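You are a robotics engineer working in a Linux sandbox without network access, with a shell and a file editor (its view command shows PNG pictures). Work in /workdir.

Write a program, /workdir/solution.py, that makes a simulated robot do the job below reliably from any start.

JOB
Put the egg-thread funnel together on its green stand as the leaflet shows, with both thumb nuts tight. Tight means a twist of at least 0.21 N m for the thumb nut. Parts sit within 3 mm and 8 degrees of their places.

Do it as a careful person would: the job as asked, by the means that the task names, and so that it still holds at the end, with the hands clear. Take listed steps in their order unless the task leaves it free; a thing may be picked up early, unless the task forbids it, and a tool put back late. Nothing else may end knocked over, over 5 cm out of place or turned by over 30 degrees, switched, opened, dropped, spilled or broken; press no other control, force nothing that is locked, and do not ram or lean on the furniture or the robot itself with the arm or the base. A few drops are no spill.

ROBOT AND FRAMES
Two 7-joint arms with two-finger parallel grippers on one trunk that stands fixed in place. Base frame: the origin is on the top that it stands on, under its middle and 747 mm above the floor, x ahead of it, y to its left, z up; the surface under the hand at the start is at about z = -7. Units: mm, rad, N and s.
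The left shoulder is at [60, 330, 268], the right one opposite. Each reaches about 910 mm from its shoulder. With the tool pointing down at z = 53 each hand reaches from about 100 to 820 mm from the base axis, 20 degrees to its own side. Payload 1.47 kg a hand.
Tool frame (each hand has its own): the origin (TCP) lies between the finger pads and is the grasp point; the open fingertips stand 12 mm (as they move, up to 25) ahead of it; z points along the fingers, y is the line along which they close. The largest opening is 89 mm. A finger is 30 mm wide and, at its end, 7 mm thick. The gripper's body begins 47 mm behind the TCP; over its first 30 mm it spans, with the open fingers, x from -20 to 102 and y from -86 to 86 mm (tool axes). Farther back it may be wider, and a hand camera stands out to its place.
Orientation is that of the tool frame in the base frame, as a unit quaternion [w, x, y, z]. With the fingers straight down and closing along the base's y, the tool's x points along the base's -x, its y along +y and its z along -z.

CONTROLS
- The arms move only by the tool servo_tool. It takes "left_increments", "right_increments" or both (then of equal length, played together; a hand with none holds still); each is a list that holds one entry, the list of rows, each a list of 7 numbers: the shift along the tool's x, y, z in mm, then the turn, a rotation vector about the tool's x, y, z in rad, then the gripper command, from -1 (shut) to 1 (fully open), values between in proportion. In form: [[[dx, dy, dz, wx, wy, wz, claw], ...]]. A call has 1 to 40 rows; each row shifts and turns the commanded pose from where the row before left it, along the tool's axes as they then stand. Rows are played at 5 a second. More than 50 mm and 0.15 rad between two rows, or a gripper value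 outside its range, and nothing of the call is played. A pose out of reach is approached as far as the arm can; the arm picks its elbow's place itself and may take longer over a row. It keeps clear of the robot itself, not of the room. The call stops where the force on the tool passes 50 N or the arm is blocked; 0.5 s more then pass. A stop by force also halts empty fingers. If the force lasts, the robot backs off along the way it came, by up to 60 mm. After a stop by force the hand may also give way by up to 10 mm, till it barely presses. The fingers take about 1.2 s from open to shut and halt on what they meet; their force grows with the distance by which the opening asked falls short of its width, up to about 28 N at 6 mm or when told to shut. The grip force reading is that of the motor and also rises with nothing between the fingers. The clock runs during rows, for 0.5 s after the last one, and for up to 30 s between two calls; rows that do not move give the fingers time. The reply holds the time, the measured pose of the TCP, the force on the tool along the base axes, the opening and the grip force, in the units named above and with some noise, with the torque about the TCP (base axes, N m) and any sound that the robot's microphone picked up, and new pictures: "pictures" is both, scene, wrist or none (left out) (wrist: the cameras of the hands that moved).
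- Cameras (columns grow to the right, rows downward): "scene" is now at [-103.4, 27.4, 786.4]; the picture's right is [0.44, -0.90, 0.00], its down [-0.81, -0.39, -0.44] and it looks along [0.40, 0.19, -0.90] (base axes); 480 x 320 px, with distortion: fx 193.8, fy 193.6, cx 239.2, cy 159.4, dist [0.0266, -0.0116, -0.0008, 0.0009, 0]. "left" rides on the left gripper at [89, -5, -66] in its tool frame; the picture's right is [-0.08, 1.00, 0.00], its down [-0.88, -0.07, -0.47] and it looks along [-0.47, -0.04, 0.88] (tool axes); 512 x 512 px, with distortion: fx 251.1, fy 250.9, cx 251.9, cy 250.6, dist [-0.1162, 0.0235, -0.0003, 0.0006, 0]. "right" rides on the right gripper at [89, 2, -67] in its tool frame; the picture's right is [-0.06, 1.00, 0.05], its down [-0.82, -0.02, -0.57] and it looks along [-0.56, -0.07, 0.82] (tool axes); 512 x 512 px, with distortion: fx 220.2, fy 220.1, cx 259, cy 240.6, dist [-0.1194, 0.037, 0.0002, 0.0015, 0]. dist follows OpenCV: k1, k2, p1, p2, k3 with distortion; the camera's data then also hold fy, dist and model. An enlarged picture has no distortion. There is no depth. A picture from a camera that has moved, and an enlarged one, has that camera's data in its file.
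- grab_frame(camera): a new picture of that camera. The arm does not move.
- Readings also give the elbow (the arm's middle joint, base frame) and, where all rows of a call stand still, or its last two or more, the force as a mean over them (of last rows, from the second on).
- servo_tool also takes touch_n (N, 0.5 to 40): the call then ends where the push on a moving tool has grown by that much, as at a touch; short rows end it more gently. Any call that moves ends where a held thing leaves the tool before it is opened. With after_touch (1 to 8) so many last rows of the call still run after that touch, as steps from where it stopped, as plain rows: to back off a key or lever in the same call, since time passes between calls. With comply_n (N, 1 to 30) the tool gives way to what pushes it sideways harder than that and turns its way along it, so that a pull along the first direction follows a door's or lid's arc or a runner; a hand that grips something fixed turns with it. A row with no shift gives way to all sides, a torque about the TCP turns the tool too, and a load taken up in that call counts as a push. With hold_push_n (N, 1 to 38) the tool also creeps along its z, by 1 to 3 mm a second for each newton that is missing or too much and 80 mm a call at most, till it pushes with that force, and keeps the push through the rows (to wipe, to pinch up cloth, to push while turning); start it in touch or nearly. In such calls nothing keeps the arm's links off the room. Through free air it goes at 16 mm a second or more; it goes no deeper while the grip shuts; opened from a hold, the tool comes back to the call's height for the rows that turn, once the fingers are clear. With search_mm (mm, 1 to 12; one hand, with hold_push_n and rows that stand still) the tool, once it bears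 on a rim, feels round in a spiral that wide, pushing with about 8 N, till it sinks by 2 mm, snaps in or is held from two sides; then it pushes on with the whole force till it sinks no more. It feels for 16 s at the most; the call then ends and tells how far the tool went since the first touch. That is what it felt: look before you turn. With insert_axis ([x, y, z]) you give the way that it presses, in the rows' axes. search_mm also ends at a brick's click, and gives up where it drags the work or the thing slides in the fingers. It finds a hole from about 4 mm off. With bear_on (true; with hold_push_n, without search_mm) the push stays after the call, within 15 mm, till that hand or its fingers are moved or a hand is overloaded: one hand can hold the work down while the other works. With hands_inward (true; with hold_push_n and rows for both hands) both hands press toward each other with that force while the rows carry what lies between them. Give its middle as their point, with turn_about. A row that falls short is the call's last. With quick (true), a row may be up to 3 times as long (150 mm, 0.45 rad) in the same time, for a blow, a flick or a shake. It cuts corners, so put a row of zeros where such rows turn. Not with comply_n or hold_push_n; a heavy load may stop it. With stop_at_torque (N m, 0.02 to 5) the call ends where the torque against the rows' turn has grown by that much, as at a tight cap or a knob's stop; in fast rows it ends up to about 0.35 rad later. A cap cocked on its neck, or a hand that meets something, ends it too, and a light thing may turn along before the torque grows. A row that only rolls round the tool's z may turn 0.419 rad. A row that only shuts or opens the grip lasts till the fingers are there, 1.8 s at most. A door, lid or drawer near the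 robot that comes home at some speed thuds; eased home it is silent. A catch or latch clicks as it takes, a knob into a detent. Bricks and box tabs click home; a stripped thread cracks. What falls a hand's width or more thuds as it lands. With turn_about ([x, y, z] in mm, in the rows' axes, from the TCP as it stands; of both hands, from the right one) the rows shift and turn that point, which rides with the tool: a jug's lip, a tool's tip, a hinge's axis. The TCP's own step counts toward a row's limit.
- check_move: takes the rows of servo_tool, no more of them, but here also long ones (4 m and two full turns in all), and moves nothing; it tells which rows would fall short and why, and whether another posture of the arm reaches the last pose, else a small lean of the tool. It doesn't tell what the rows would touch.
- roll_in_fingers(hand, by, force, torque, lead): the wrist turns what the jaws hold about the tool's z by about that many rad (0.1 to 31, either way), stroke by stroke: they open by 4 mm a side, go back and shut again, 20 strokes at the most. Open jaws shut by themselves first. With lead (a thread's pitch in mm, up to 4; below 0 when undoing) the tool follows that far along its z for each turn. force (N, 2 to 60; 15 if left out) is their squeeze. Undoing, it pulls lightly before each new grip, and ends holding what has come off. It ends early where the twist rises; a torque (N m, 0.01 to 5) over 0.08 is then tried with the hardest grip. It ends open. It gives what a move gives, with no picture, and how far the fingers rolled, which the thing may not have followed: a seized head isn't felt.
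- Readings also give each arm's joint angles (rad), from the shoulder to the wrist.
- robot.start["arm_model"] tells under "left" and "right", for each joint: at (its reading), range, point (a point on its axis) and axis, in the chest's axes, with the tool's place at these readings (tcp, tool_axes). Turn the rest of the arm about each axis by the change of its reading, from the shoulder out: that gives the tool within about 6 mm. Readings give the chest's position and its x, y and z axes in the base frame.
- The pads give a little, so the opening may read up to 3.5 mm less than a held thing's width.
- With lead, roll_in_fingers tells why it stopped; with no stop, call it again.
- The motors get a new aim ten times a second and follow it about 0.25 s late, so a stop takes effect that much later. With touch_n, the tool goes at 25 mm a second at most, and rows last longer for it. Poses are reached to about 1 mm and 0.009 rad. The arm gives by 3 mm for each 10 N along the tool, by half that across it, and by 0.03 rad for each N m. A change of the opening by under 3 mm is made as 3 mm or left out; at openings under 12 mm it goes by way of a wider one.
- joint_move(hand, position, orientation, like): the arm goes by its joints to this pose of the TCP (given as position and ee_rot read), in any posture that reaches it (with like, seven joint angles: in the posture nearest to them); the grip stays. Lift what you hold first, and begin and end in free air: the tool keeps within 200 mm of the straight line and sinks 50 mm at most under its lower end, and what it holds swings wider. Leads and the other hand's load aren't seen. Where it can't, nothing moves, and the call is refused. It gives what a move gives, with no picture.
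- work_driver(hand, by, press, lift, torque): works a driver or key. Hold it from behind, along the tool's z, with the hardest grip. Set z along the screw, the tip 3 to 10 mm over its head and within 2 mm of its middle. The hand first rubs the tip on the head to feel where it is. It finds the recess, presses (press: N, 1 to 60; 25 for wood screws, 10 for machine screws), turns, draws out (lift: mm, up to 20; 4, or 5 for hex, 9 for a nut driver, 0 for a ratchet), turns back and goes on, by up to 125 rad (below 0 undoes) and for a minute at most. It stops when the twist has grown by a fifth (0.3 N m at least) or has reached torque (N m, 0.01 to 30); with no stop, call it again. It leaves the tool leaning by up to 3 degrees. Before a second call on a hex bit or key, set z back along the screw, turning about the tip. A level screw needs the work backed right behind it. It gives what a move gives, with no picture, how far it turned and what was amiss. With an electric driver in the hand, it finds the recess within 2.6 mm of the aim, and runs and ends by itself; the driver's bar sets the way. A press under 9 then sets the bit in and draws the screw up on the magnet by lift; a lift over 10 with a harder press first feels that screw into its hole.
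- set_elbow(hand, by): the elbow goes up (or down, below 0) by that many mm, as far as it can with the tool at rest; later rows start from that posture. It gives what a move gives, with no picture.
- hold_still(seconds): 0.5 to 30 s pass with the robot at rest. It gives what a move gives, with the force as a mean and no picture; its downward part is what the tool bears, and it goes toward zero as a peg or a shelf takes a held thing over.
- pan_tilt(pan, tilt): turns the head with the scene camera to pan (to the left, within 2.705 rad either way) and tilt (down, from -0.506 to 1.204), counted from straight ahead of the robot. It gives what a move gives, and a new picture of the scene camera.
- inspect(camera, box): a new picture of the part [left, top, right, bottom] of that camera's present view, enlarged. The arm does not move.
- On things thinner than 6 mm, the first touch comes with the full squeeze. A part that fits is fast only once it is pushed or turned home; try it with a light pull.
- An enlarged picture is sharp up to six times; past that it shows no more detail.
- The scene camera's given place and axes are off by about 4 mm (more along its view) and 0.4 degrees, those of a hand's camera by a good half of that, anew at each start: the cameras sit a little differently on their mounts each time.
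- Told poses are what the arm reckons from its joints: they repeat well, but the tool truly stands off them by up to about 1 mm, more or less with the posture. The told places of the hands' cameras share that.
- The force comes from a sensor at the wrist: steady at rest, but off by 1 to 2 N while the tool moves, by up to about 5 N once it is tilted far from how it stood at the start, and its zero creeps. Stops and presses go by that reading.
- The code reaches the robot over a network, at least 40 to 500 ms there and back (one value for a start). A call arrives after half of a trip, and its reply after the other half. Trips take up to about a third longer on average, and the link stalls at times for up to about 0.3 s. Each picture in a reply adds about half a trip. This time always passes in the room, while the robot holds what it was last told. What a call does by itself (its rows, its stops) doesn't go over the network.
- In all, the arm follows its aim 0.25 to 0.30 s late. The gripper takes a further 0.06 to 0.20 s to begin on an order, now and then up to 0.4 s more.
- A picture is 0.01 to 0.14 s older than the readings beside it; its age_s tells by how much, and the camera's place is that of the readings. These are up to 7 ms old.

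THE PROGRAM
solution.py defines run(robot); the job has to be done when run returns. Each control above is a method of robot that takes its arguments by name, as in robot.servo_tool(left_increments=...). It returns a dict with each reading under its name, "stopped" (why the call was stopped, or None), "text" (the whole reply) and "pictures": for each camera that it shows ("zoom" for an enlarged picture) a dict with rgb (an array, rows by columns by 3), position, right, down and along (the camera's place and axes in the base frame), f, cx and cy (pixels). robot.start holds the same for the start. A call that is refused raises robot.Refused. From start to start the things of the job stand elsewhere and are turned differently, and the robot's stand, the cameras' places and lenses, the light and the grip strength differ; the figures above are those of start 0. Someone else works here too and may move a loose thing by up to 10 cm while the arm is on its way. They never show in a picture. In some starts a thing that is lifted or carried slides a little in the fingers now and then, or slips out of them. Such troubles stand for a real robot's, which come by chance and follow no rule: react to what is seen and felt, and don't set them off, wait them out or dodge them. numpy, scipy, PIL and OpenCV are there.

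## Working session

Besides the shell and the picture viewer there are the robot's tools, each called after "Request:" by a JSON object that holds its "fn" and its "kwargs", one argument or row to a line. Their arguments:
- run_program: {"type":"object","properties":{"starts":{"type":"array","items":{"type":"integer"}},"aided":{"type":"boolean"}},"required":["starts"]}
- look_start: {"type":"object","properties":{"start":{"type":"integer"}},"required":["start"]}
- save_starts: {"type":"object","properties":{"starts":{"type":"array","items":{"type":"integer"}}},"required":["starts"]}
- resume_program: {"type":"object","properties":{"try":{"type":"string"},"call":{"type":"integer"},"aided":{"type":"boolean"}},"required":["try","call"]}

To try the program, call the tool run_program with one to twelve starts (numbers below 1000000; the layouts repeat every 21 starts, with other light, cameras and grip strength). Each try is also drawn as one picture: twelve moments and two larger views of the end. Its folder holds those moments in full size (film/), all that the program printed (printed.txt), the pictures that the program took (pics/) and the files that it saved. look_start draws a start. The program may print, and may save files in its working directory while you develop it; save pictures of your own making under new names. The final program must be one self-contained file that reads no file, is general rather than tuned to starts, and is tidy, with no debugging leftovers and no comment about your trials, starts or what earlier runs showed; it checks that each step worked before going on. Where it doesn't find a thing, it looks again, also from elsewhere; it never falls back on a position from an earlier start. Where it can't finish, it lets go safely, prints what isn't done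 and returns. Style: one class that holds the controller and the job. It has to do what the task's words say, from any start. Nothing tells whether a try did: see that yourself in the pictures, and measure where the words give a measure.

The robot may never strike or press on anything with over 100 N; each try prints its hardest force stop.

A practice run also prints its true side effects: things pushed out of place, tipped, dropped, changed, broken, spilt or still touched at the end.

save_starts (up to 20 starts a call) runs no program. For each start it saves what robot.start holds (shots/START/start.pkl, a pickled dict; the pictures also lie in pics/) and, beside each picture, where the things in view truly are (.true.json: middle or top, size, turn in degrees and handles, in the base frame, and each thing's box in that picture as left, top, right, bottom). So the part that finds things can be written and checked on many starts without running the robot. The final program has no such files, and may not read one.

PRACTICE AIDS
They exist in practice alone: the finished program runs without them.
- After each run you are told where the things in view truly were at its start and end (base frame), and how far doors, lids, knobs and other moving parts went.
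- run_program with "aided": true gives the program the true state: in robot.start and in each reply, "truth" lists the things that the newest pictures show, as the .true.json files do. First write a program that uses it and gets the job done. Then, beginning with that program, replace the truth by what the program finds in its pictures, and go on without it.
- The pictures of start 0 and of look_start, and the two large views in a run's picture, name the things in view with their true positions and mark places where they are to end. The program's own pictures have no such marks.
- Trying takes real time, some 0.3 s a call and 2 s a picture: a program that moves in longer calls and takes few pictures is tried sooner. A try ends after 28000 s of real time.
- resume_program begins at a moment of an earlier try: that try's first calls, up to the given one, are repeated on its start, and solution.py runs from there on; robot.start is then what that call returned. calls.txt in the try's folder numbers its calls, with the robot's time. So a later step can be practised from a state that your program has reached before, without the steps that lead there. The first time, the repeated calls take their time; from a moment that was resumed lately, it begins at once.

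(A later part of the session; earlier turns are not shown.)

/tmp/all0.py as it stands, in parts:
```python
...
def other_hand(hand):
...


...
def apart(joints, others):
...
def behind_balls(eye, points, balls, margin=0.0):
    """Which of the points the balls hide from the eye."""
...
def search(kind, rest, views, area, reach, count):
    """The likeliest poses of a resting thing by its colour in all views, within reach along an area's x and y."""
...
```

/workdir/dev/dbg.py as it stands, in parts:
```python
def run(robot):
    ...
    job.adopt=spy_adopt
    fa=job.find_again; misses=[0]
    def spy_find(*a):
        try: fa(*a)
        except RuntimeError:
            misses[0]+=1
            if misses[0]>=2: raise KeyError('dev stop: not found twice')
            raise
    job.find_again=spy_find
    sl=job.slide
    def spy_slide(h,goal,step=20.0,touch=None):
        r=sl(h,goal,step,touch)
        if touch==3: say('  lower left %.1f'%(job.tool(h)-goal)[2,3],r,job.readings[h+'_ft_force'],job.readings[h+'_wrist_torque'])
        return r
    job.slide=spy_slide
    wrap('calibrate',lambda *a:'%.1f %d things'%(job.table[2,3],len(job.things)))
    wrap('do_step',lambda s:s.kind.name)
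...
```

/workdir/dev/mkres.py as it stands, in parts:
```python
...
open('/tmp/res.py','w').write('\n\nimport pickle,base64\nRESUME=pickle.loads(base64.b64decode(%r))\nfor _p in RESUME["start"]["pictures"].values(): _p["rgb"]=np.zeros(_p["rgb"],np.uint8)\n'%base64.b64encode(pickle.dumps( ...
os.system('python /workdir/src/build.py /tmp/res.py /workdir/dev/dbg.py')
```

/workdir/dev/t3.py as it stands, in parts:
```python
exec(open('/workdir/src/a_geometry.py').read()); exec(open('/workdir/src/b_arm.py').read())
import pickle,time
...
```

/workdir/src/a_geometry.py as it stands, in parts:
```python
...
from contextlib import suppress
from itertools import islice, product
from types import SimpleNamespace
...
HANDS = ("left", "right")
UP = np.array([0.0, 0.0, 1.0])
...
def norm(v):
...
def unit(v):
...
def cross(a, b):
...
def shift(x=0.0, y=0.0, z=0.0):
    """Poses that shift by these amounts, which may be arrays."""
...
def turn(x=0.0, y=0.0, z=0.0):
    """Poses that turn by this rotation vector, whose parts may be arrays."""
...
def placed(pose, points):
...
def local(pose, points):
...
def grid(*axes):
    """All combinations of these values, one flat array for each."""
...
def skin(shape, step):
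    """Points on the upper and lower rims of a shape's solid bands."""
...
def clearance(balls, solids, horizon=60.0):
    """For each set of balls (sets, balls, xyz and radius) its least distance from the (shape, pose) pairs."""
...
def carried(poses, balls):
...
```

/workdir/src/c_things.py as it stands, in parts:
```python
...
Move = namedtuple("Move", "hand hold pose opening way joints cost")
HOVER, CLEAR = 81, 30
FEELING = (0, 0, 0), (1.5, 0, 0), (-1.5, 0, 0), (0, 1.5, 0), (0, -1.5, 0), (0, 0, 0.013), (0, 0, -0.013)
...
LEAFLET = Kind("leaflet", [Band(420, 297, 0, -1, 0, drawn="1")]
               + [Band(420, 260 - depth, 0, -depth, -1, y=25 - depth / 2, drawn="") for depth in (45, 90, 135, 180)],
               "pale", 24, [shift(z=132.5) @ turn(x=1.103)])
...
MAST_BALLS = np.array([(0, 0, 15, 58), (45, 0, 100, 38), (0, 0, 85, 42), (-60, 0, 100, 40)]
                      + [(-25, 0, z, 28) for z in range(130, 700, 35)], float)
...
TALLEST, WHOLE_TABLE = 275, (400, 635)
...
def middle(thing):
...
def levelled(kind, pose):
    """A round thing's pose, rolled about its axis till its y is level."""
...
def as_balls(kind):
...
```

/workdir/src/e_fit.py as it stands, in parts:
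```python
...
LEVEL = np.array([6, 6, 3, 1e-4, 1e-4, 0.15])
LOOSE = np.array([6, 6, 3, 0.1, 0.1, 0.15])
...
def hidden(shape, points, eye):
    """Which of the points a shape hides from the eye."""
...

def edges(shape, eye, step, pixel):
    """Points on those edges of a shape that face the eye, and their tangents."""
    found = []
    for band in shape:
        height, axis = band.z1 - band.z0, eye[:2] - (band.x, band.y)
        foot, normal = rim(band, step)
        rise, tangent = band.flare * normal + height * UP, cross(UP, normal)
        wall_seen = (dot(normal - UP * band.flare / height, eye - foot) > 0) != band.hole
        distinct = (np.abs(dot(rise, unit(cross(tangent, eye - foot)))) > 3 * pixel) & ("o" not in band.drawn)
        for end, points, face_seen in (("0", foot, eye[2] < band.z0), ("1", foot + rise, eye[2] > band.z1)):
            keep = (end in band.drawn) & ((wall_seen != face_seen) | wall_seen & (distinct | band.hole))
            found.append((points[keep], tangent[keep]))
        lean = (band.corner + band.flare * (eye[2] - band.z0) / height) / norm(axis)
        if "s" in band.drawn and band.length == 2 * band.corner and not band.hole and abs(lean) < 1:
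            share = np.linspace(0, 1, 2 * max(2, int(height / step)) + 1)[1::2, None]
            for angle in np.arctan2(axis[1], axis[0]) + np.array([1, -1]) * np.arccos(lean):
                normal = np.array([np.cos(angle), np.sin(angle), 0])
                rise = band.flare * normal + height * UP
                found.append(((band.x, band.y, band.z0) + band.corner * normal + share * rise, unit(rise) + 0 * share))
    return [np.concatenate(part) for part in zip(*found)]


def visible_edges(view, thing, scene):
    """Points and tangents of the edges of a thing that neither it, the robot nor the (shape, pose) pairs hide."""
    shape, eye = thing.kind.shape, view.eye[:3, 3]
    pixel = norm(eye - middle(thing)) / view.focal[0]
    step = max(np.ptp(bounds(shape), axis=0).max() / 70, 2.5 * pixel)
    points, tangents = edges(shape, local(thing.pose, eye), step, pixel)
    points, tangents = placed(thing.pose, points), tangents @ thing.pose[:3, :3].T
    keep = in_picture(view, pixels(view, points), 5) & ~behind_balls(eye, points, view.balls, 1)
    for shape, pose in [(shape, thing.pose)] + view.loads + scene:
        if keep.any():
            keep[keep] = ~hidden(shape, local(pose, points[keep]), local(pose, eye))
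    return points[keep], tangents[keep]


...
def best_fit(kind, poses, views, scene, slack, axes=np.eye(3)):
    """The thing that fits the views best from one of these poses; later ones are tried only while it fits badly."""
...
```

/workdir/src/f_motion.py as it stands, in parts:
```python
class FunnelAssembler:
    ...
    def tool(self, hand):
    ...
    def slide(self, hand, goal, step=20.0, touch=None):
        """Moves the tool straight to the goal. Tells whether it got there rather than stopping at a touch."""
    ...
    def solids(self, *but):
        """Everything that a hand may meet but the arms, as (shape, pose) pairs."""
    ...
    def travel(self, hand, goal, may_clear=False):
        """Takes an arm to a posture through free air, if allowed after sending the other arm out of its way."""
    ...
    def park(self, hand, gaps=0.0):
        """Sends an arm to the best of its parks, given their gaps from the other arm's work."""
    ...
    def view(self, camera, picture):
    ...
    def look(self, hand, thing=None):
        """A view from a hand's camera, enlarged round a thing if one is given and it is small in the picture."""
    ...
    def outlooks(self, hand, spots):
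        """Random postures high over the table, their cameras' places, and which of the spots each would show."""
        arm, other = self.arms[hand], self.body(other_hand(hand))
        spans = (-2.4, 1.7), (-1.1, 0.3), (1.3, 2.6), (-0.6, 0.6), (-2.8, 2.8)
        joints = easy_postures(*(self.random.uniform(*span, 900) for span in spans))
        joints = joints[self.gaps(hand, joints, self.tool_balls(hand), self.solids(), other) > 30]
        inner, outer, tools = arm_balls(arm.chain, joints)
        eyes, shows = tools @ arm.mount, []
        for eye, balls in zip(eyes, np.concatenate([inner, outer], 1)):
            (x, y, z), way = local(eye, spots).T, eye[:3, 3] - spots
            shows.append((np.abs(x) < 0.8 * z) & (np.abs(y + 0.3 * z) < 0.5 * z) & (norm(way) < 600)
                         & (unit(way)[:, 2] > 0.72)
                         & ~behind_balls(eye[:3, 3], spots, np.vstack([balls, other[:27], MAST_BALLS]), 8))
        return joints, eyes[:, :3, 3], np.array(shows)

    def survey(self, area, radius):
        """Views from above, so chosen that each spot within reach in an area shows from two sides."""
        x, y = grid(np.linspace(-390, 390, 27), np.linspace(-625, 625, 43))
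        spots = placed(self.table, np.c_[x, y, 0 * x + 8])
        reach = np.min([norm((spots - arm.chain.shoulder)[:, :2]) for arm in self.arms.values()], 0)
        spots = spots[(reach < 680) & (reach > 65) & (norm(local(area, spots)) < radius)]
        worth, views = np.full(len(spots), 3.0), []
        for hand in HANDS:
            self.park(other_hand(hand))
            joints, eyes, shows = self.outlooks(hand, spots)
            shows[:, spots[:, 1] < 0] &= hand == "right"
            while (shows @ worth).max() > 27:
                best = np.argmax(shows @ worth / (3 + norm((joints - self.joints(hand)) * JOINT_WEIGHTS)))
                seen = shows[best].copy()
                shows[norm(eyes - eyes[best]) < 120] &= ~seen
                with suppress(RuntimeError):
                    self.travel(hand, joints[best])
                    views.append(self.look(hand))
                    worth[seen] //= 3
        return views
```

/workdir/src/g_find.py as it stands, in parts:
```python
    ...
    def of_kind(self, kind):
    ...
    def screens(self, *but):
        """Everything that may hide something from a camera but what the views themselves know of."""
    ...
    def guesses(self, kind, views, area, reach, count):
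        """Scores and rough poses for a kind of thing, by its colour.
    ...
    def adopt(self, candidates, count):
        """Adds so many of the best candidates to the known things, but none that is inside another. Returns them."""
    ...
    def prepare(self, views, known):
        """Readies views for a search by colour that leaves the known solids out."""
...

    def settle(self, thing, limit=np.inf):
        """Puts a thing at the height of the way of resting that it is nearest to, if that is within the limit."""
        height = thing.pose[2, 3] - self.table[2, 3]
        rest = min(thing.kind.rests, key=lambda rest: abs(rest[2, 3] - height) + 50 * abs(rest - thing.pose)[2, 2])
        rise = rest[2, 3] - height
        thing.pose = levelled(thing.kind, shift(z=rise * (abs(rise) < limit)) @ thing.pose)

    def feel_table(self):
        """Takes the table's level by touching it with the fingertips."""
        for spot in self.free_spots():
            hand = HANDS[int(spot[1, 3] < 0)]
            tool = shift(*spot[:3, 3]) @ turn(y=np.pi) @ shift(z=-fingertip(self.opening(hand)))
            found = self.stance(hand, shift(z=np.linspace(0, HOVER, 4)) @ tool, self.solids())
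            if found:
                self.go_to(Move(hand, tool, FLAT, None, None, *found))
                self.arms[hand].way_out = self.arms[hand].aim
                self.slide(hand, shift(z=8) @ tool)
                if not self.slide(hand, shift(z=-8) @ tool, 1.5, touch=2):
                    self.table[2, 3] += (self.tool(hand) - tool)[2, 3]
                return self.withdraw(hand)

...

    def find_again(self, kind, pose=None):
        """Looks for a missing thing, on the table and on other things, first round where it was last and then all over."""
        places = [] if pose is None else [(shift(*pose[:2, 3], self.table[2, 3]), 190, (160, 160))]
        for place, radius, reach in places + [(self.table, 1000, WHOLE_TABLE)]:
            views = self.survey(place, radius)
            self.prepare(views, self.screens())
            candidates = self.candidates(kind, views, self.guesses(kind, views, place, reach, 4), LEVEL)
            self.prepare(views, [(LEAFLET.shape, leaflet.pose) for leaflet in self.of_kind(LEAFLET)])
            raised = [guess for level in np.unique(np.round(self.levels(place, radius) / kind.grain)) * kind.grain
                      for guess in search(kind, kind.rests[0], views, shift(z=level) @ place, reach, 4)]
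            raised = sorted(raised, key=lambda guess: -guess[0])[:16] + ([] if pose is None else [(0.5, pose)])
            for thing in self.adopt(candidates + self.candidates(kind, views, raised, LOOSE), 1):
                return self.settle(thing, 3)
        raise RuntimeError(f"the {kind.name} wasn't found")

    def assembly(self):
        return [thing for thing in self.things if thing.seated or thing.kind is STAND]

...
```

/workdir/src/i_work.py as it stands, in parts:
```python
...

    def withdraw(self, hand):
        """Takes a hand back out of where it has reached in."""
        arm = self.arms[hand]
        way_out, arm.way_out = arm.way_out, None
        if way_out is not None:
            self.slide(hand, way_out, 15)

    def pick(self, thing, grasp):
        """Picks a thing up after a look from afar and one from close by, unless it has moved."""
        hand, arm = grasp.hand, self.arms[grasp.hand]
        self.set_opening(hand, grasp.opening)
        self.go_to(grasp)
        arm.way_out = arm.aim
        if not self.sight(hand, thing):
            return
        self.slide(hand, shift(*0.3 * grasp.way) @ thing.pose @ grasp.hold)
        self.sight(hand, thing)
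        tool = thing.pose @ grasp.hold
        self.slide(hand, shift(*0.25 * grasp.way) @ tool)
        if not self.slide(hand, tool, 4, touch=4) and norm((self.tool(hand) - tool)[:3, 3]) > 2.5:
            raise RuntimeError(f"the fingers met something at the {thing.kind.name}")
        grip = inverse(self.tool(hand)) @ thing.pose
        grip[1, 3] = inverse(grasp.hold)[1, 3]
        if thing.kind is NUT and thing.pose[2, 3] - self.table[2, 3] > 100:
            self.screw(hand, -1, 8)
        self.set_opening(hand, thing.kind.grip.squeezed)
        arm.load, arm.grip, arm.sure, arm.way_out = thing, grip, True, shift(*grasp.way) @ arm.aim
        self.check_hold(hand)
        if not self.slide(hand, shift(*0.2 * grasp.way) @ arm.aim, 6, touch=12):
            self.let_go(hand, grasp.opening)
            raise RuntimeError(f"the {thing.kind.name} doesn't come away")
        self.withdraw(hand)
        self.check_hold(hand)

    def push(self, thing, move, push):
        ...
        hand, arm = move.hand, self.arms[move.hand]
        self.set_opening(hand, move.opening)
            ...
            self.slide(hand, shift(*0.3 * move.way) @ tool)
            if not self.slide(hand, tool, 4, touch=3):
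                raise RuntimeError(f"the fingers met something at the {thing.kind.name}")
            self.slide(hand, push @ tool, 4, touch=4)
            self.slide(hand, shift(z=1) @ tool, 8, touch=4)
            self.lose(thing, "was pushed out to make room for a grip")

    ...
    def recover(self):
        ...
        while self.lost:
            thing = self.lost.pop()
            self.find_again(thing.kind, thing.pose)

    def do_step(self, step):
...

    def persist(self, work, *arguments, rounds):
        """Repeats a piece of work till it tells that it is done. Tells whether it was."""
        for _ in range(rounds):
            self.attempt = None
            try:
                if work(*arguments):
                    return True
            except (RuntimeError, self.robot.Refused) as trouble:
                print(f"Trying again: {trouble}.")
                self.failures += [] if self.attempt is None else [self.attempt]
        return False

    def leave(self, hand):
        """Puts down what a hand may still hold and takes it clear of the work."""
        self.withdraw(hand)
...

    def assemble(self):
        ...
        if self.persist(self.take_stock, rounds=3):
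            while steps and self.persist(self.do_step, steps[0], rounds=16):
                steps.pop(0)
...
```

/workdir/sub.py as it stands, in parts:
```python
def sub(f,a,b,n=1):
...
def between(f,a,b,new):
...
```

```bash
cd /workdir && cat runs/032_start10/log.txt | grep -v do_step | cut -c1-250; cat dev/showfit.py
```

```text
303 push spout [ 247.9 -229.7    9.4] right [-0.5  0.8 -0.4] w0 by [43.8 54.6  0. ] t 498
309   fit sight spout sup 0.15 moved [-8.   2.3 -0. ] [ 0.   0.  21.3] err [ 26.9 -17.4 -74.6] tilt 80.2/0
309   ERROR the spout isn't where it was
310 find_again spout t 531
317   adopt [('1.33', [202.0, -153.0, 99.0], False), ('1.29', [230.0, -305.0, 15.0], True), ('1.27', [209.0, -175.0, 99.0], False), ('1.27', [213.0, -197.0, 99.0], False)] ['err [16.8  2.6 19.5] tilt 9.7/79']
317 pick spout [ 229.8 -305.4   15.9] right p53 c8.9 w32 t 543
322   fit sight spout sup 0.33 moved [-7.  -0.6 -0.2] [5.4 0.6 2. ] err [ 9.8  2.  19.7] tilt 13.1/79
322   ERROR the spout isn't where it was
323 find_again spout t 561
331   adopt [('1.52', [205.0, -335.0, 14.0], False), ('1.44', [215.0, -192.0, 90.0], False), ('1.40', [207.0, -199.0, 99.0], False), ('1.32', [204.0, -177.0, 99.0], False)] ['err [  0.4 -11.4  28.1] tilt 80.6/0']
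331 pick spout [ 208.4 -199.4  112.1] right p57 c5.7 w32 t 574
334   fit sight spout sup 0.17 moved [ 3.2 -0.2  0. ] [-0.  -0.  11.5] err [-1.3 10.4 28.1] tilt 80.6/0
334   ERROR the spout isn't where it was
335 find_again spout t 586
341   adopt [('1.49', [196.0, -145.0, 36.0], True), ('1.34', [208.0, -177.0, 100.0], False), ('1.31', [206.0, -165.0, 113.0], False), ('1.29', [204.0, -154.0, 100.0], False)] ['err [ -5.1  -1.7 -47.8] tilt 79.4/0']
341 push spout [ 195.9 -144.7   36.2] right [ 0.9  0.3 -0.2] w0 by [27.3  6.   0. ] t 597
347   fit sight spout sup 0.08 moved [ 6.5 -6.8  0. ] [ 0.  -0.  -5.1] err [  1.4  -8.5 -47.7] tilt 79.4/0
347   ERROR the spout isn't where it was
348 find_again spout t 641
361   adopt [('1.15', [211.0, -202.0, 90.0], False), ('1.11', [212.0, -203.0, 98.0], False), ('1.09', [92.0, -193.0, 0.0], True), ('1.09', [199.0, -151.0, 90.0], False)] ['err [-112.4  -28.3  -84. ] tilt 79.9/0']
361 push spout [  91.6 -193.3    0. ] left [ 0.6  0.1 -0.8] w0 by [-65.2 -25.6   0. ] t 673
365   REFUSED joint_move it found no way there; nothing moved
366   REFUSED joint_move it found no way there; nothing moved
370   fit sight spout sup 0.24 moved [-3.5 -3.1  0. ] [ 0.  -0.  -4.5] err [-115.9  -31.4  -84. ] tilt 79.9/0
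370   ERROR the spout isn't where it was
371 find_again spout t 722
371   REFUSED joint_move it found no way there; nothing moved
372   REFUSED joint_move it found no way there; nothing moved
372   REFUSED joint_move it found no way there; nothing moved
372   ERROR the left arm refuses its way
372 find_again spout t 730
427   adopt [('1.42', [213.0, -308.0, -4.0], True), ('1.19', [103.0, 56.0, -2.0], False), ('1.10', [214.0, 71.0, 3.0], False), ('1.06', [111.0, 194.0, -1.0], False)] ['err [-0.1  0.3 -0.5] tilt 79.4/79']
427   ERROR no grip for the spout
427 push spout [ 212.9 -307.7   -4.3] right [-0.8 -0.2 -0.6] w70 by [-27.2  -6.6   0. ] t 824
431   fit sight spout sup 0.76 moved [ 0.5  0.4 -0.2] [-0.   0.   3.1] err [ 0.4  0.8 -0.5] tilt 79.4/79
433   lower left 2.1 False [1.3, -0.9, 1.6] [0.02, 0.01, -0.04]
433   ERROR the fingers met something at the spout
434   ERROR no grip for the spout
434 push spout [ 213.4 -307.2   -4.5] right [-0.8 -0.1 -0.6] w70 by [34.9  1.9  0. ] t 868
437   fit sight spout sup 0.79 moved [-0.1 -0.1 -0.1] [-0.  0.  0.] err [ 0.3  0.7 -0.6] tilt 79.4/79
439   lower left -0.3 True [0.8, -0.5, 0.5] [0.04, -0.04, -0.04]
441   ERROR the spout was pushed out to make room for a grip
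442 find_again spout t 911
449   adopt [('1.44', [236.0, -309.0, 1.0], True), ('1.44', [237.0, -309.0, 5.0], False), ('1.40', [236.0, -309.0, -3.0], False), ('1.37', [203.0, -151.0, 99.0], False)] ['err [ 1.4 -0.9  4.7] tilt 81.4/79']
449 push spout [ 236.4 -308.9    0.7] left [-0.6 -0.3 -0.7] w0 by [70.   1.4  0. ] t 923
455   fit sight spout sup 0.51 moved [-1.   3.6 -0. ] [ 0.  -0.  -9.4] err [0.4 2.7 4.6] tilt 81.4/79
455 leave left t 963
458 leave right t 971
exec(open('/workdir/dev/replay.py').read())
# usage: showfit.py run:n[:who] ...
ims=[]
for a in sys.argv[1:]:
    run,n,*who=a.split(':')
    for F in load_run(run)['fits']:
        if F['n']==int(n) and (not who or F['who']==who[0]):
            k,vs,sc=get_fit(run,F)
            for v in vs:
                im=overlay(v,k,F['after'],sc); cv2.putText(im,'%s %s %s %.2f'%(run[:3]+run[9:],n,F['who'],F['support']),(4,16),0,0.5,(255,255,255),1); ims.append(im)
sheet(ims,min(len(ims),3 if len(ims)<7 else 4),sc=1 if len(ims)<7 else 0.75)
```

```bash
cd /workdir && python - <<'E'
from sub import sub, between
between('src/f_motion.py','        eyes, shows = tools @ arm.mount, []','','''        eyes, shows = tools @ arm.mount, []
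        for eye, balls in zip(eyes, np.concatenate([inner, outer], 1)):
            (x, y, z), way = local(eye, spots).T, eye[:3, 3] - spots
            shown = (np.abs(x) < 0.8 * z) & (np.abs(y + 0.3 * z) < 0.5 * z) & (norm(way) < 600)
            shown &= unit(way)[:, 2] > 0.72
            shown[shown] = ~behind_balls(eye[:3, 3], spots[shown], np.vstack([balls, other[:27], MAST_BALLS]), 8)
            shown[shown] = in_the_open(spots[shown], eye[:3, 3], self.screens())
            shows.append(shown)
        return joints, eyes[:, :3, 3], np.array(shows)

    def tour(self, spots, thing=None):
        """Views from above, so chosen that the spots show from two sides, and enlarged round a thing if given."""
        worth, views = np.full(len(spots), 3.0), []
        for hand in HANDS:
            wanted = (spots[:, 1] > 0) | (hand == "right")
            if wanted @ worth <= 27:
                continue
            self.park(other_hand(hand))
            joints, eyes, shows = self.outlooks(hand, spots)
            shows &= wanted
            while (shows @ worth).max() > 27:
                best = np.argmax(shows @ worth / (3 + apart(joints, self.joints(hand))))
                seen = shows[best].copy()
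                shows[norm(eyes - eyes[best]) < 120] &= ~seen
                with suppress(RuntimeError):
                    self.travel(hand, joints[best])
                    views.append(self.look(hand, thing))
                    worth[seen] //= 3
        return views

    def survey(self, area, radius):
        """Views of the part of the table that is within reach and in an area."""
        x, y = grid(np.linspace(-390, 390, 27), np.linspace(-625, 625, 43))
        spots = placed(self.table, np.c_[x, y, 0 * x + 8])
        reach = np.min([norm((spots - arm.chain.shoulder)[:, :2]) for arm in self.arms.values()], 0)
        spots = spots[(reach < 680) & (reach > 65) & (norm(local(area, spots)) < radius)]
        for _ in range(7):
            spots[clearance(np.pad(spots, ((0, 0), (0, 1)))[:, None], self.screens()) < 0, 2] += 10
        return self.tour(spots)

''')
sub('src/e_fit.py','def edges(shape','''def in_the_open(points, eye, scene):
    """Which of the points none of the (shape, pose) pairs hides from the eye."""
    keep = np.full(len(points), True)
    for shape, pose in scene:
        if keep.any():
            keep[keep] = ~hidden(shape, local(pose, points[keep]), local(pose, eye))
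    return keep


def edges(shape''')
between('src/e_fit.py','    for shape, pose in [(shape, thing.pose)] + view.loads','    return points[keep], tangents','''    keep[keep] = in_the_open(points[keep], eye, [(shape, thing.pose)] + view.loads + scene)
''')
between('src/g_find.py','    def find_again(','    def assembly(','''    def leads(self, kind, place, radius, last=()):
        """Places round a place where a thing may be, on the table, on other things or as it last was, the best first."""
        views, reach = self.survey(place, radius), np.minimum(0.85 * radius, WHOLE_TABLE)
        self.prepare(views, self.screens())
        candidates = self.candidates(kind, views, self.guesses(kind, views, place, reach, 8), LEVEL)
        self.prepare(views, [(thing.kind.shape, thing.pose) for thing in self.of_kind(LEAFLET) + self.of_kind(kind)])
        levels = np.unique(np.round(self.levels(place, radius) / kind.grain)) * kind.grain
        raised = [guess for level, rest in product(levels, kind.rests[:3])
                  for guess in search(kind, rest, views, shift(z=level) @ place, reach, 6)
                  if abs(clearance(carried(guess[1], as_balls(kind)), self.solids())) < kind.grain]
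        raised = sorted(raised, key=lambda guess: -guess[0])[:20] + [(0.5, pose) for pose in last]
        candidates += self.candidates(kind, views, raised, LOOSE)
        return [thing for rating, thing in sorted(candidates, key=lambda pair: -pair[0]) if rating > 0.75]

    def find_again(self, kind, pose=None):
        """Looks for a thing round where it was last and then all over, and checks the leads in enlarged views."""
        places = [] if pose is None else [(shift(*pose[:2, 3], self.table[2, 3]), 210, [pose])]
        for place in places + [(self.table, 1000)]:
            leads = self.leads(kind, *place)
            for _ in range(5):
                if leads:
                    near = [norm(middle(lead) - middle(leads[0])) < 25 for lead in leads]
                    spots = self.random.choice(placed(leads[0].pose, skin(kind.shape, 12)), 70)
                    views = self.tour(spots + 2 * UP, leads[0])
                    thing = best_fit(kind, [lead.pose for lead in compress(leads, near)], views, self.screens(), LOOSE)
                    if self.adopt([(thing.support / 0.47, thing)], 1):
                        return self.settle(thing, 2.5)
                    leads = list(compress(leads, np.logical_not(near)))
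        print(f"The {kind.name} wasn't found.")

''')
between('src/g_find.py','    def settle(','    def feel_table(','''    def settle(self, thing, limit=np.inf):
        """Lays a thing on the table in the way of resting that it is nearest to, if it is no farther off than a limit."""
        thing.pose = levelled(thing.kind, thing.pose)
        rest = min(thing.kind.rests, key=lambda rest: norm((rest - thing.pose)[2] * (50, 50, 50, 1)))
        pose = thing.pose @ turn(*cross(rest[2, :3], thing.pose[2, :3]))
        pose[2, 3] = rest[2, 3] + self.table[2, 3]
        if np.abs(placed(pose - thing.pose, skin(thing.kind.shape, 20))[:, 2]).max() < limit:
            thing.pose = pose

''')
sub('src/g_find.py','norm((rest - thing.pose)[2] * (50, 50, 50, 1))','norm((self.table @ rest - thing.pose)[2] * (50, 50, 50, 1))')
sub('src/g_find.py','return self.settle(thing, 2.5)','return self.settle(thing, 3.5)')
sub('src/a_geometry.py','from itertools import islice, product','from itertools import compress, islice, product')
sub('src/i_work.py','''            thing = self.lost.pop()
            self.find_again(thing.kind, thing.pose)
''','''            self.find_again(self.lost[-1].kind, self.lost[-1].pose)
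            self.lost.pop()
''')
between('src/i_work.py','    def persist(','    def leave(','''    def persist(self, work, *arguments, rounds):
        """Repeats a piece of work till it tells that it is done, or for too long. Tells whether it was done."""
        deadline = self.readings["clock"] + PATIENCE
        for _ in range(rounds):
            self.attempt = None
            try:
                if self.readings["clock"] < deadline and work(*arguments):
                    return True
            except (RuntimeError, self.robot.Refused) as trouble:
                print(f"Trying again: {trouble}.")
                self.failures += [] if self.attempt is None else [self.attempt]
        return False

''')
sub('src/i_work.py','rounds=16','rounds=40')
sub('src/c_things.py','HOVER, CLEAR = 81, 30','HOVER, CLEAR, PATIENCE = 81, 30, 900')
sub('src/i_work.py','''            if not self.slide(hand, tool, 4, touch=3):
                raise RuntimeError(f"the fingers met something at the {thing.kind.name}")
            self.slide(hand, push @ tool, 4, touch=4)
            self.slide(hand, shift(z=1) @ tool, 8, touch=4)
''','''            self.reach_in(hand, tool, thing)
            self.slide(hand, push @ arm.aim, 4, touch=4)
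            self.slide(hand, shift(z=1.5) @ tool, 8, touch=4)
''')
sub('src/i_work.py','''        if not self.slide(hand, tool, 4, touch=4) and norm((self.tool(hand) - tool)[:3, 3]) > 2.5:
            raise RuntimeError(f"the fingers met something at the {thing.kind.name}")
''','''        self.reach_in(hand, tool, thing)
''')
sub('src/i_work.py','    def withdraw(','''    def reach_in(self, hand, tool, thing):
        """Takes a hand gently over the last stretch to a thing."""
        if not self.slide(hand, tool, 4, touch=4) and norm((self.tool(hand) - tool)[:3, 3]) > 2.5:
            raise RuntimeError(f"the fingers met something at the {thing.kind.name}")

    def withdraw(''')
between('dev/dbg.py','    def spy_find(','    job.find_again=spy_find','''    def spy_find(*a):
        k=len(job.things); fa(*a); misses[0]+=len(job.things)==k
        if misses[0]>=2: raise KeyError('dev stop: not found twice')
''')
E
python dev/mkres.py 028_start10 303
```

```text
(303, 'do_step')
```

Request:
{"fn": "resume_program", "kwargs": {
  "try": "028_start10",
  "call": 300,
  "aided": true
}}

```text
start 10: the program ran to its end; ended at 1427 s after 337 calls; force stops 0; side effects: none; picture: runs/033_start10/film.png
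truly, at the start (base frame, mm): drip pan middle [420.0, -623.0, 3.0], turned -175.0 degrees; spout plate middle [123.0, 130.0, 12.0], turned 75.0 degrees; gasket middle [206.0, 114.0, 10.0], turned 80.0 degrees; copper funnel middle [362.0, -8.0, 20.0], turned 111.0 degrees; brass spout middle [406.0, -202.0, -4.0], turned -154.0 degrees; brass spout middle [86.0, -479.0, -4.0], turned 175.0 degrees; brass spout middle [273.0, -547.0, -4.0], turned -73.0 degrees; brass spout middle [242.0, -513.0, 16.0], turned 34.0 degrees; brass spout middle [348.0, -305.0, -4.0], turned -84.0 degrees; yolk sieve middle [442.0, -442.0, 8.0], turned -99.0 degrees; funnel lid middle [68.0, -139.0, 6.0], turned 113.0 degrees; thumb nut middle [25.0, -445.0, 0.0], turned -48.0 degrees; thumb nut middle [323.0, -387.0, 0.0], turned 88.0 degrees; leaflet middle [545.0, -106.0, 123.0], turned -77.0 degrees; funnel stand middle [204.0, -164.0, 49.0], turned -80.0 degrees; plate rest middle [164.0, 124.0, -1.0], turned -99.0 degrees
truly, at the end (base frame, mm): drip pan middle [204.0, -164.0, 17.0], turned -81.0 degrees; spout plate middle [205.0, -165.0, 89.0], turned -80.0 degrees; gasket middle [206.0, 114.0, 10.0], turned 80.0 degrees; copper funnel middle [362.0, -8.0, 20.0], turned 111.0 degrees; brass spout middle [213.0, -210.0, 84.0], turned -43.0 degrees; brass spout middle [205.0, -165.0, 84.0], turned -22.0 degrees; brass spout middle [170.0, -327.0, -4.0], turned -114.0 degrees; brass spout middle [201.0, -143.0, 84.0], turned -138.0 degrees; brass spout middle [208.0, -188.0, 84.0], turned -51.0 degrees; yolk sieve middle [442.0, -442.0, 8.0], turned -99.0 degrees; funnel lid middle [68.0, -139.0, 6.0], turned 113.0 degrees; thumb nut middle [25.0, -445.0, 0.0], turned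 -48.0 degrees; thumb nut middle [323.0, -387.0, 0.0], turned 88.0 degrees; leaflet middle [545.0, -106.0, 123.0], turned -77.0 degrees
Trying again: the spout isn't where it was.
Trying again: no grip for the spout.
Trying again: the spout was pushed out to make room for a grip.
Trying again: the spout was pushed out to make room for a grip.
Trying again: the spout was pushed out to make room for a grip.
Trying again: the right hand fell short.
Trying again: no grip for the spout.
Trying again: the spout was pushed out to make room for a grip.
Trying again: no grip for the spout.
Trying again: no grip for the spout.
Trying again: the right hand fell short.
Trying again: no grip for the spout.
Trying again: no grip for the spout.
Trying again: the spout was pushed out to make room for a grip.
Trying again: no grip for the spout.
Trying again: no grip for the spout.
Trying again: no grip for the spout.
Trying again: no grip for the spout.
Trying again: no grip for the spout.
Trying again: the spout was pushed out to make room for a grip.
Trying again: the spout was pushed out to make room for a grip.
Not done: spout, gasket, funnel, thumb nut, thumb nut, sieve, lid
calls 640 clock 1426.5
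```

```bash
cd /workdir && ls && ls runs | tail -20 && wc -l src/*.py && tail -60 runs/033_start10/log.txt
```

```text
dev
mont.py
pics
runs
shots
solution.py
src
src_ctx3
src_ctx4
src_ctx5
src_ctx6
start0
sub.py
021_start9
022_start9
023_start9
024_start5
025_start0
025_start17
025_start19
025_start7
026_start9
027_start17
027_start19
027_start7
028_start0
028_start1
028_start10
028_start7
030_start1
031_start10
032_start10
033_start10
  171 src/a_geometry.py
  161 src/b_arm.py
    4 src/build.py
  130 src/c_things.py
  136 src/d_sight.py
  151 src/e_fit.py
  290 src/f_motion.py
  190 src/g_find.py
  190 src/h_plan.py
  311 src/i_work.py
    4 src/z_run.py
 1738 total
539 push spout [ 176.1 -309.1   -4.3] right [-0.3  0.5 -0.8] w0 by [-13.9  24.3   0. ] t 1065
545   fit sight spout sup 0.70 moved [-0.5 -2.  -0.1] [ 0.   0.  -1.3] err [ 0.7 -0.1 -0.4] tilt 79.4/79
548   SHORT right hand out of reach, approached as far as the arm can: row 3 (row 3: the arm would meet the robot's body; short by 4.0 mm and 0.0 rad)
548   ERROR the right hand fell short
548 do_step spout t 1106
549   ERROR no grip for the spout
549 do_step spout t 1108
549 push spout [ 175.7 -311.1   -4.4] right [-0.3  0.4 -0.8] w0 by [-12.1  25.3   0. ] t 1108
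555   fit sight spout sup 0.64 moved [-0.5 -0.3  0. ] [-0.  -0.   0.6] err [ 0.1 -0.4 -0.4] tilt 79.4/79
559   ERROR the spout was pushed out to make room for a grip
559 do_step spout t 1152
560 find_again spout t 1154
573   fit find_again spout sup 0.55 moved [ 1.6  0.6 -1.1] [-0.5 -4.   1.2] err [ 1.8  1.1 -2.2] tilt 75.3/79
573   adopt [('1.16', [177.0, -310.0, -6.0], True)] ['err [ 1.8  1.1 -2.2] tilt 75.3/79']
573 do_step spout t 1183
573   ERROR no grip for the spout
573 do_step spout t 1183
573   ERROR no grip for the spout
573 do_step spout t 1183
573 push spout [ 177.1 -310.    -4.3] right [-0.3  0.4 -0.9] w0 by [-14.3  24.1   0. ] t 1183
578   fit sight spout sup 0.71 moved [-1.2 -0.2 -0. ] [-0.  -0.  -2.3] err [ 1.   0.9 -0.3] tilt 79.4/79
581   SHORT right hand out of reach, approached as far as the arm can: row 1 (row 1: the arm would meet the robot's body; short by 4.0 mm and 0.0 rad)
581   ERROR the right hand fell short
581 do_step spout t 1226
582   ERROR no grip for the spout
582 do_step spout t 1228
582   ERROR no grip for the spout
582 do_step spout t 1228
582 push spout [ 176.  -310.1   -4.3] right [-0.   0.8 -0.6] w70 by [27.   7.3  0. ] t 1228
590   fit sight spout sup 0.73 moved [-0.1 -0.6  0. ] [-0.  -0.   0.4] err [ 0.9  0.3 -0.2] tilt 79.4/79
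592   SHORT right hand out of reach, approached as far as the arm can: row 7 (row 7: the arm would meet the robot's body; short by 3.0 mm and 0.0 rad)
594   ERROR the spout was pushed out to make room for a grip
594 do_step spout t 1279
595 find_again spout t 1281
608   fit find_again spout sup 0.62 moved [-0.3  2.3 -0.4] [-0.2 -1.7  4.1] err [ 0.2  1.3 -0.8] tilt 77.7/79
608   adopt [('1.32', [185.0, -310.0, -5.0], True)] ['err [ 0.2  1.3 -0.8] tilt 77.7/79']
608 do_step spout t 1308
608   ERROR no grip for the spout
608 do_step spout t 1308
608   ERROR no grip for the spout
608 do_step spout t 1308
608   ERROR no grip for the spout
608 do_step spout t 1308
608   ERROR no grip for the spout
608 do_step spout t 1308
608   ERROR no grip for the spout
608 do_step spout t 1308
608 push spout [ 185.3 -309.7   -4.3] right [-0.8 -0.  -0.5] w70 by [-27.7  -4.2   0. ] t 1308
611   fit sight spout sup 0.70 moved [ 0.1 -0.8 -0.2] [-0.   0.  -1.1] err [ 0.4  0.5 -0.5] tilt 79.4/79
615   ERROR the spout was pushed out to make room for a grip
615 do_step spout t 1350
616 find_again spout t 1353
630   fit find_again spout sup 0.72 moved [1.8 0.8 1.2] [-0.2  0.9  0.5] err [ 0.3  0.5 -0.7] tilt 80.3/79
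630   adopt [('1.54', [169.0, -315.0, -5.0], True)] ['err [ 0.3  0.5 -0.7] tilt 80.3/79']
630 do_step spout t 1384
630 push spout [ 169.2 -315.5   -4.3] right [-0.3  0.5 -0.8] w0 by [  2.1 -70.    0. ] t 1384
634   fit sight spout sup 0.77 moved [-0.9 -1.5 -0. ] [ 0.  -0.  -0.2] err [-0.7 -1.  -0.3] tilt 79.4/79
638   ERROR the spout was pushed out to make room for a grip
638 leave right t 1422
640 leave left t 1426
```

```bash
cd /workdir && cat src/h_plan.py
```

```text
    # Planning

    def columns(self):
        """The room round the arms' columns that the robot keeps the hands out of."""
        return [(ARM_COLUMN, shift(*arm.chain.shoulder[:2])) for arm in self.arms.values()]

    def misgivings(self, tools, *hands):
        """How often something has gone wrong for these hands at tool poses like these."""
        return sum((norm((tools - pose)[..., :3, 3]) < 30) & (norm((tools - pose)[..., :3, :3]).max(-1) < 0.25)
                   for hand, pose in self.failures if hand in hands)

    def stance(self, hand, path, solids):
        """The easiest clear postures along a straight path of tool poses and their cost, or None."""
        chain = self.arms[hand].chain
        joints = postures(chain, path[0])
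        joints = joints[np.argsort(strain(chain, joints))[:60]]
        if not len(joints):
            return None
        room = palm_balls(60)[6:], solids, self.arms[other_hand(hand)].park_balls[0, :8]
        gaps = self.gaps(hand, joints, *room)
        costs = strain(chain, joints) + 15 / np.maximum(gaps, 1)
        handicap = max(norm(path[0, :2, 3] - chain.shoulder[:2]) - 420, 0) / 100
        handicap += 2 * self.misgivings(path[0], hand) ** 2
        for first in joints[np.argsort(costs + 1000 * (gaps < 6))[:min(np.sum(gaps >= 6), 9):3]]:
            way = [first]
            for pose in path[1:]:
                way.append(nearest(chain, pose, way[-1]) if way[-1] is not None else None)
            if way[-1] is not None and np.abs(np.diff(way, axis=0)).max() < 0.5:
                way = np.array(way)
                gap = min(self.gaps(hand, way, *room).min(), self.park_gaps(hand, way).max() - 14)
                if gap >= 6:
                    return way, strain(chain, way).max() + 15 / gap + handicap + 3 * max(1.1 - way[:, 3].min(), 0)
        return None

    def grips(self, thing, skew):
        """Cost, tool pose and opening of each grip that has room at a thing, with the hand turned askew to it."""
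        grip, near = thing.kind.grip, self.solids(thing) + self.columns()
        poses, costs = holds(grip)
        point = placed(thing.pose, grip.heights[0] * UP)[0]
        tools = shift(*point) @ turn(z=skew) @ shift(*-point) @ thing.pose @ poses
        fits = clearance(carried(poses, finger_balls(grip.width + 1)), [(thing.kind.shape, FLAT)]) > -0.5
        fits &= (tools[:, 2, 2] < -0.35) & (np.abs(tools[:, 2, 1]) < 0.3)
        if not fits.any():
            return []
        choices, tools, costs = [], tools[fits], (costs + 2 * self.misgivings(tools, *HANDS))[fits] + 6 * abs(skew)
        for play, cost in ((16, 0), (8, 1.5), (28, 1.5), (44, 2))[:4 if skew else 2]:
            balls = carried(tools, gripping_balls(grip.width + play, grip.width))
            fingers = carried(tools, finger_balls(grip.width + play))
            clear = (clearance(balls, near) > 1.2) & (clearance(fingers, [(thing.kind.shape, thing.pose)]) > 2.5)
            total = costs + cost + 5 / np.maximum(clearance(balls, near[:2] + near[3:]), 1)
            choices += [(total[i], tools[i], grip.width + play) for i in np.flatnonzero(clear)]
        return sorted(choices, key=lambda choice: choice[0])

    def grasps(self, thing):
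        """Ways to pick a thing up, roughly the best first."""
        solids = self.solids(thing)
        for cost, tool, opening in (choice for skew in thing.kind.grip.skews for choice in self.grips(thing, skew)):
            hold, balls = inverse(thing.pose) @ tool, gripping_balls(opening, thing.kind.grip.width)
            load = carried(inverse(hold), as_balls(thing.kind))
            for way in HOVER * unit(np.array([UP, UP - tool[:3, 2], -tool[:3, 2]])):
                path = shift(*np.outer(way, np.linspace(0, 1, 10))) @ tool
                if (clearance(carried(path[1:], balls), solids + self.columns()).min() > 2
                        and clearance(carried(path[1:], load), solids).min() > -1.5):
                    for hand in HANDS:
                        found = self.stance(hand, path[::3], solids)
                        if found:
                            yield Move(hand, hold, thing.pose, opening, way, found[0], cost + found[1])
                    break

    def placing(self, thing, hand, hold, seats, entry, drop):
        """The best way to bring a thing that is held like this down to one of these seats, or None."""
        grip, solids = thing.kind.grip, self.solids(thing)
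        opening = grip.width + (6 if thing.kind is SPOUT else 14)
        balls, near = gripping_balls(opening, grip.squeezed or grip.width), solids + self.columns()
        best_roll, rolling = (-STROKE / 2 * self.arms[hand].chain.side, 1) if thing.kind is NUT else (0, 0.1)
        rises, best = np.arange(0, drop + 0.1, 1.5), None
        for seat in seats:
            clear = clearance(carried(shift(z=rises) @ seat @ hold, balls), near) > 0.7
            rise = rises[np.argmax(clear)]
            path = shift(z=np.linspace(rise, entry + CLEAR, 7)) @ seat @ hold
            if clear.any() and clearance(carried(path, balls), near).min() > 0.5:
                found = self.stance(hand, path[::3], solids)
                cost = found and found[1] + rise / 6 + rolling * (found[0][0, 6] - best_roll) ** 2
                if found and (best is None or cost < best.cost):
                    best = Move(hand, hold, seat, opening, rise * UP, found[0], cost)
        return best

    def seating(self, thing, hand, hold, step):
        """The best way to seat a part that is held like this, or None. A nut must lie on the tool's axis."""
        if step.kind is NUT and (hold[2, 2] > -0.995 or norm(hold[:2, 3]) > 3):
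            return None
        yaws = np.linspace(0, 2 * np.pi, 16 if is_round(step.kind) else 2, False)
        seats = self.of_kind(step.host)[0].pose @ step.seat @ turn(z=yaws)
        return self.placing(thing, hand, hold, seats, step.entry, step.drop)

    def direct_grasp(self, thing, step, choices=4):
        """The best way to pick a part up from which it can go straight to its seat, or None."""
        plans = []
        for grasp in islice(self.grasps(thing), 60):
            seating = self.seating(thing, grasp.hand, grasp.hold, step)
            if seating:
                plans.append(grasp._replace(cost=grasp.cost + seating.cost))
            if len(plans) == choices:
                break
        return min(plans, key=lambda plan: plan.cost, default=None)

    def free_spots(self, *but):
        """Poses on the table that are far from everything and easy to reach, the best first."""
        x, y = grid(np.arange(-360, 361, 30), np.arange(-570, 571, 30))
        spots = self.table @ shift(x, y)
        room = clearance(carried(spots, np.array([(0, 0, 10, 0)])), self.solids(*but)[:2] + self.screens(*but), 130)
        reach = np.array([norm((spots[:, :3, 3] - arm.chain.shoulder)[:, :2]) for arm in self.arms.values()])
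        merit = room - 0.5 * np.abs(reach.min(0) - 370) - 0.2 * np.maximum(reach.max(0) - 650, 0)
        chosen = []
        for i in np.argsort(-merit)[:300]:
            if room[i] > 45 and all(norm((spots[i] - spot)[:3, 3]) > 100 for spot in chosen):
                chosen.append(spots[i])
        return chosen[:9]

    def laying_down(self, thing, hand, hold, step=None):
        """A way to lay a held thing on the table, or None.

        With a step it has to allow a new grip that serves the step; without one, the thing may lie on another face.
        """
        solids, held_at, best = self.solids(thing), thing.pose, None
        for tried, (rest, spot) in enumerate(product(thing.kind.rests[:1 if step else 3], self.free_spots(thing))):
            rolls = turn(z=np.linspace(0, 2 * np.pi, 8 if rest[2, 2] < 0.9 else 1, False))
            poses = spot @ turn(z=np.linspace(0, 2 * np.pi, 8, False)) @ rest
            poses = poses[clearance(carried(poses, as_balls(thing.kind)), solids[:2] + solids[3:]) > 20]
            moves = filter(None, (self.placing(thing, hand, hold, pose @ rolls, 0, 4) for pose in poses))
            for move in sorted(moves, key=lambda move: move.cost)[:4]:
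                thing.pose = levelled(thing.kind, move.pose)
                grasp = self.direct_grasp(thing, step, 2) if step else move
                thing.pose = held_at
                if grasp and (best is None or move.cost + grasp.cost < best.cost):
                    best = move._replace(cost=move.cost + grasp.cost)
            if best and (best.cost < 9 or tried >= 4):
                break
        return best

    def plan_grasp(self, thing, step):
        """A way to pick a part up, for its seat if that is easy enough and else for laying it down anew, or None."""
        grasp = self.direct_grasp(thing, step)
        if grasp is None or grasp.cost > 10:
            others = sorted(islice(self.grasps(thing), 8), key=lambda move: move.cost)
            for purpose, other in product((step,) if grasp else (step, None), others):
                worth_it = grasp is None or other.cost < grasp.cost - 7
                if worth_it and self.laying_down(thing, other.hand, other.hold, purpose):
                    return other
        return grasp

    def prods(self, thing, opening, count=4000):
        """Those of so many random tool poses in which a fingertip would cut into a thing but nothing else."""
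        yaw, pitch, roll = (self.random.uniform(*span, count) for span in ((0, 2 * np.pi), (-0.3, 1.3), (-0.6, 0.6)))
        tools = turn(z=yaw) @ turn(x=np.pi + roll) @ turn(y=pitch)
        corners = placed(tools, np.array(grid((-15, 15), (-opening / 2 - 4, opening / 2 + 4), fingertip(opening))).T)
        spots = self.random.normal(self.random.choice(placed(thing.pose, skin(thing.kind.shape, 12)), count), 5)
        spots[:, 2] = lowest(thing) + 2 + self.random.exponential(3, count)
        tools = shift(*(spots - corners[np.arange(count), corners[..., 2].argmin(1)]).T) @ tools
        tools = tools[clearance(carried(tools, finger_balls(opening)), [(thing.kind.shape, thing.pose)], 0.0) < -3]
        return tools[clearance(carried(tools, hand_balls(opening)), self.solids(thing) + self.columns(), 2.0) > 1]

    def pushes(self, thing, opening):
        """Tool poses beside a thing with level shifts that push it, first in the directions with the most room."""
        near, own, balls = self.solids(thing) + self.columns(), [(thing.kind.shape, thing.pose)], hand_balls(opening)
        rims = carried(shift(z=3) @ thing.pose, as_balls(thing.kind))
        prods = np.concatenate([self.prods(thing, opening)[:200] for _ in range(15)])
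        aheads = turn(z=self.random.uniform(0, 1) + np.linspace(0, 2 * np.pi, 40, False))[:, :3, 0]
        aheads = aheads[np.all(np.abs(local(self.table, middle(thing) + 130 * aheads)[:, :2]) < WHOLE_TABLE, 1)]
        tracks = shift(*(aheads.T[..., None] * np.arange(0, 71, 7)))
        rooms = clearance(carried(tracks, rims), near[:2] + near[3:], 30.0)
        for track in tracks[np.argsort(-rooms[:, -1] - 2 * rooms.min(1))[:12 + thing.tries]]:
            tools = np.concatenate([inverse(back) @ prods for back in track[1:4]])
            tools = tools[clearance(carried(tools, finger_balls(opening)), own, 3.0) > 1.5]
            for tool in tools[clearance(carried(tools, balls), near, 2.0) > 1][:30]:
                steps = np.cumprod(clearance(carried(track @ tool, balls), near, 2.0) > 1).sum()
                if steps > 4:
                    yield tool, track[steps - 1]

    def plan_push(self, thing, opening):
        """A way to reach in beside a thing that has no room for a grip, and the shift that pushes it out."""
        for tool, push in self.pushes(thing, opening):
            way = -HOVER * tool[:3, 2]
            path = shift(*np.outer(way, np.linspace(0, 1, 10))) @ tool
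            if clearance(carried(path, hand_balls(opening)), self.solids() + self.columns()).min() > 1:
                for hand in HANDS:
                    found = self.stance(hand, np.array([push @ tool, *path[::3]]), self.solids(thing))
                    if found and found[1] < 8:
                        return Move(hand, inverse(thing.pose) @ tool, thing.pose, opening, way, *found), push
        raise RuntimeError(f"no grip for the {thing.kind.name}")
```

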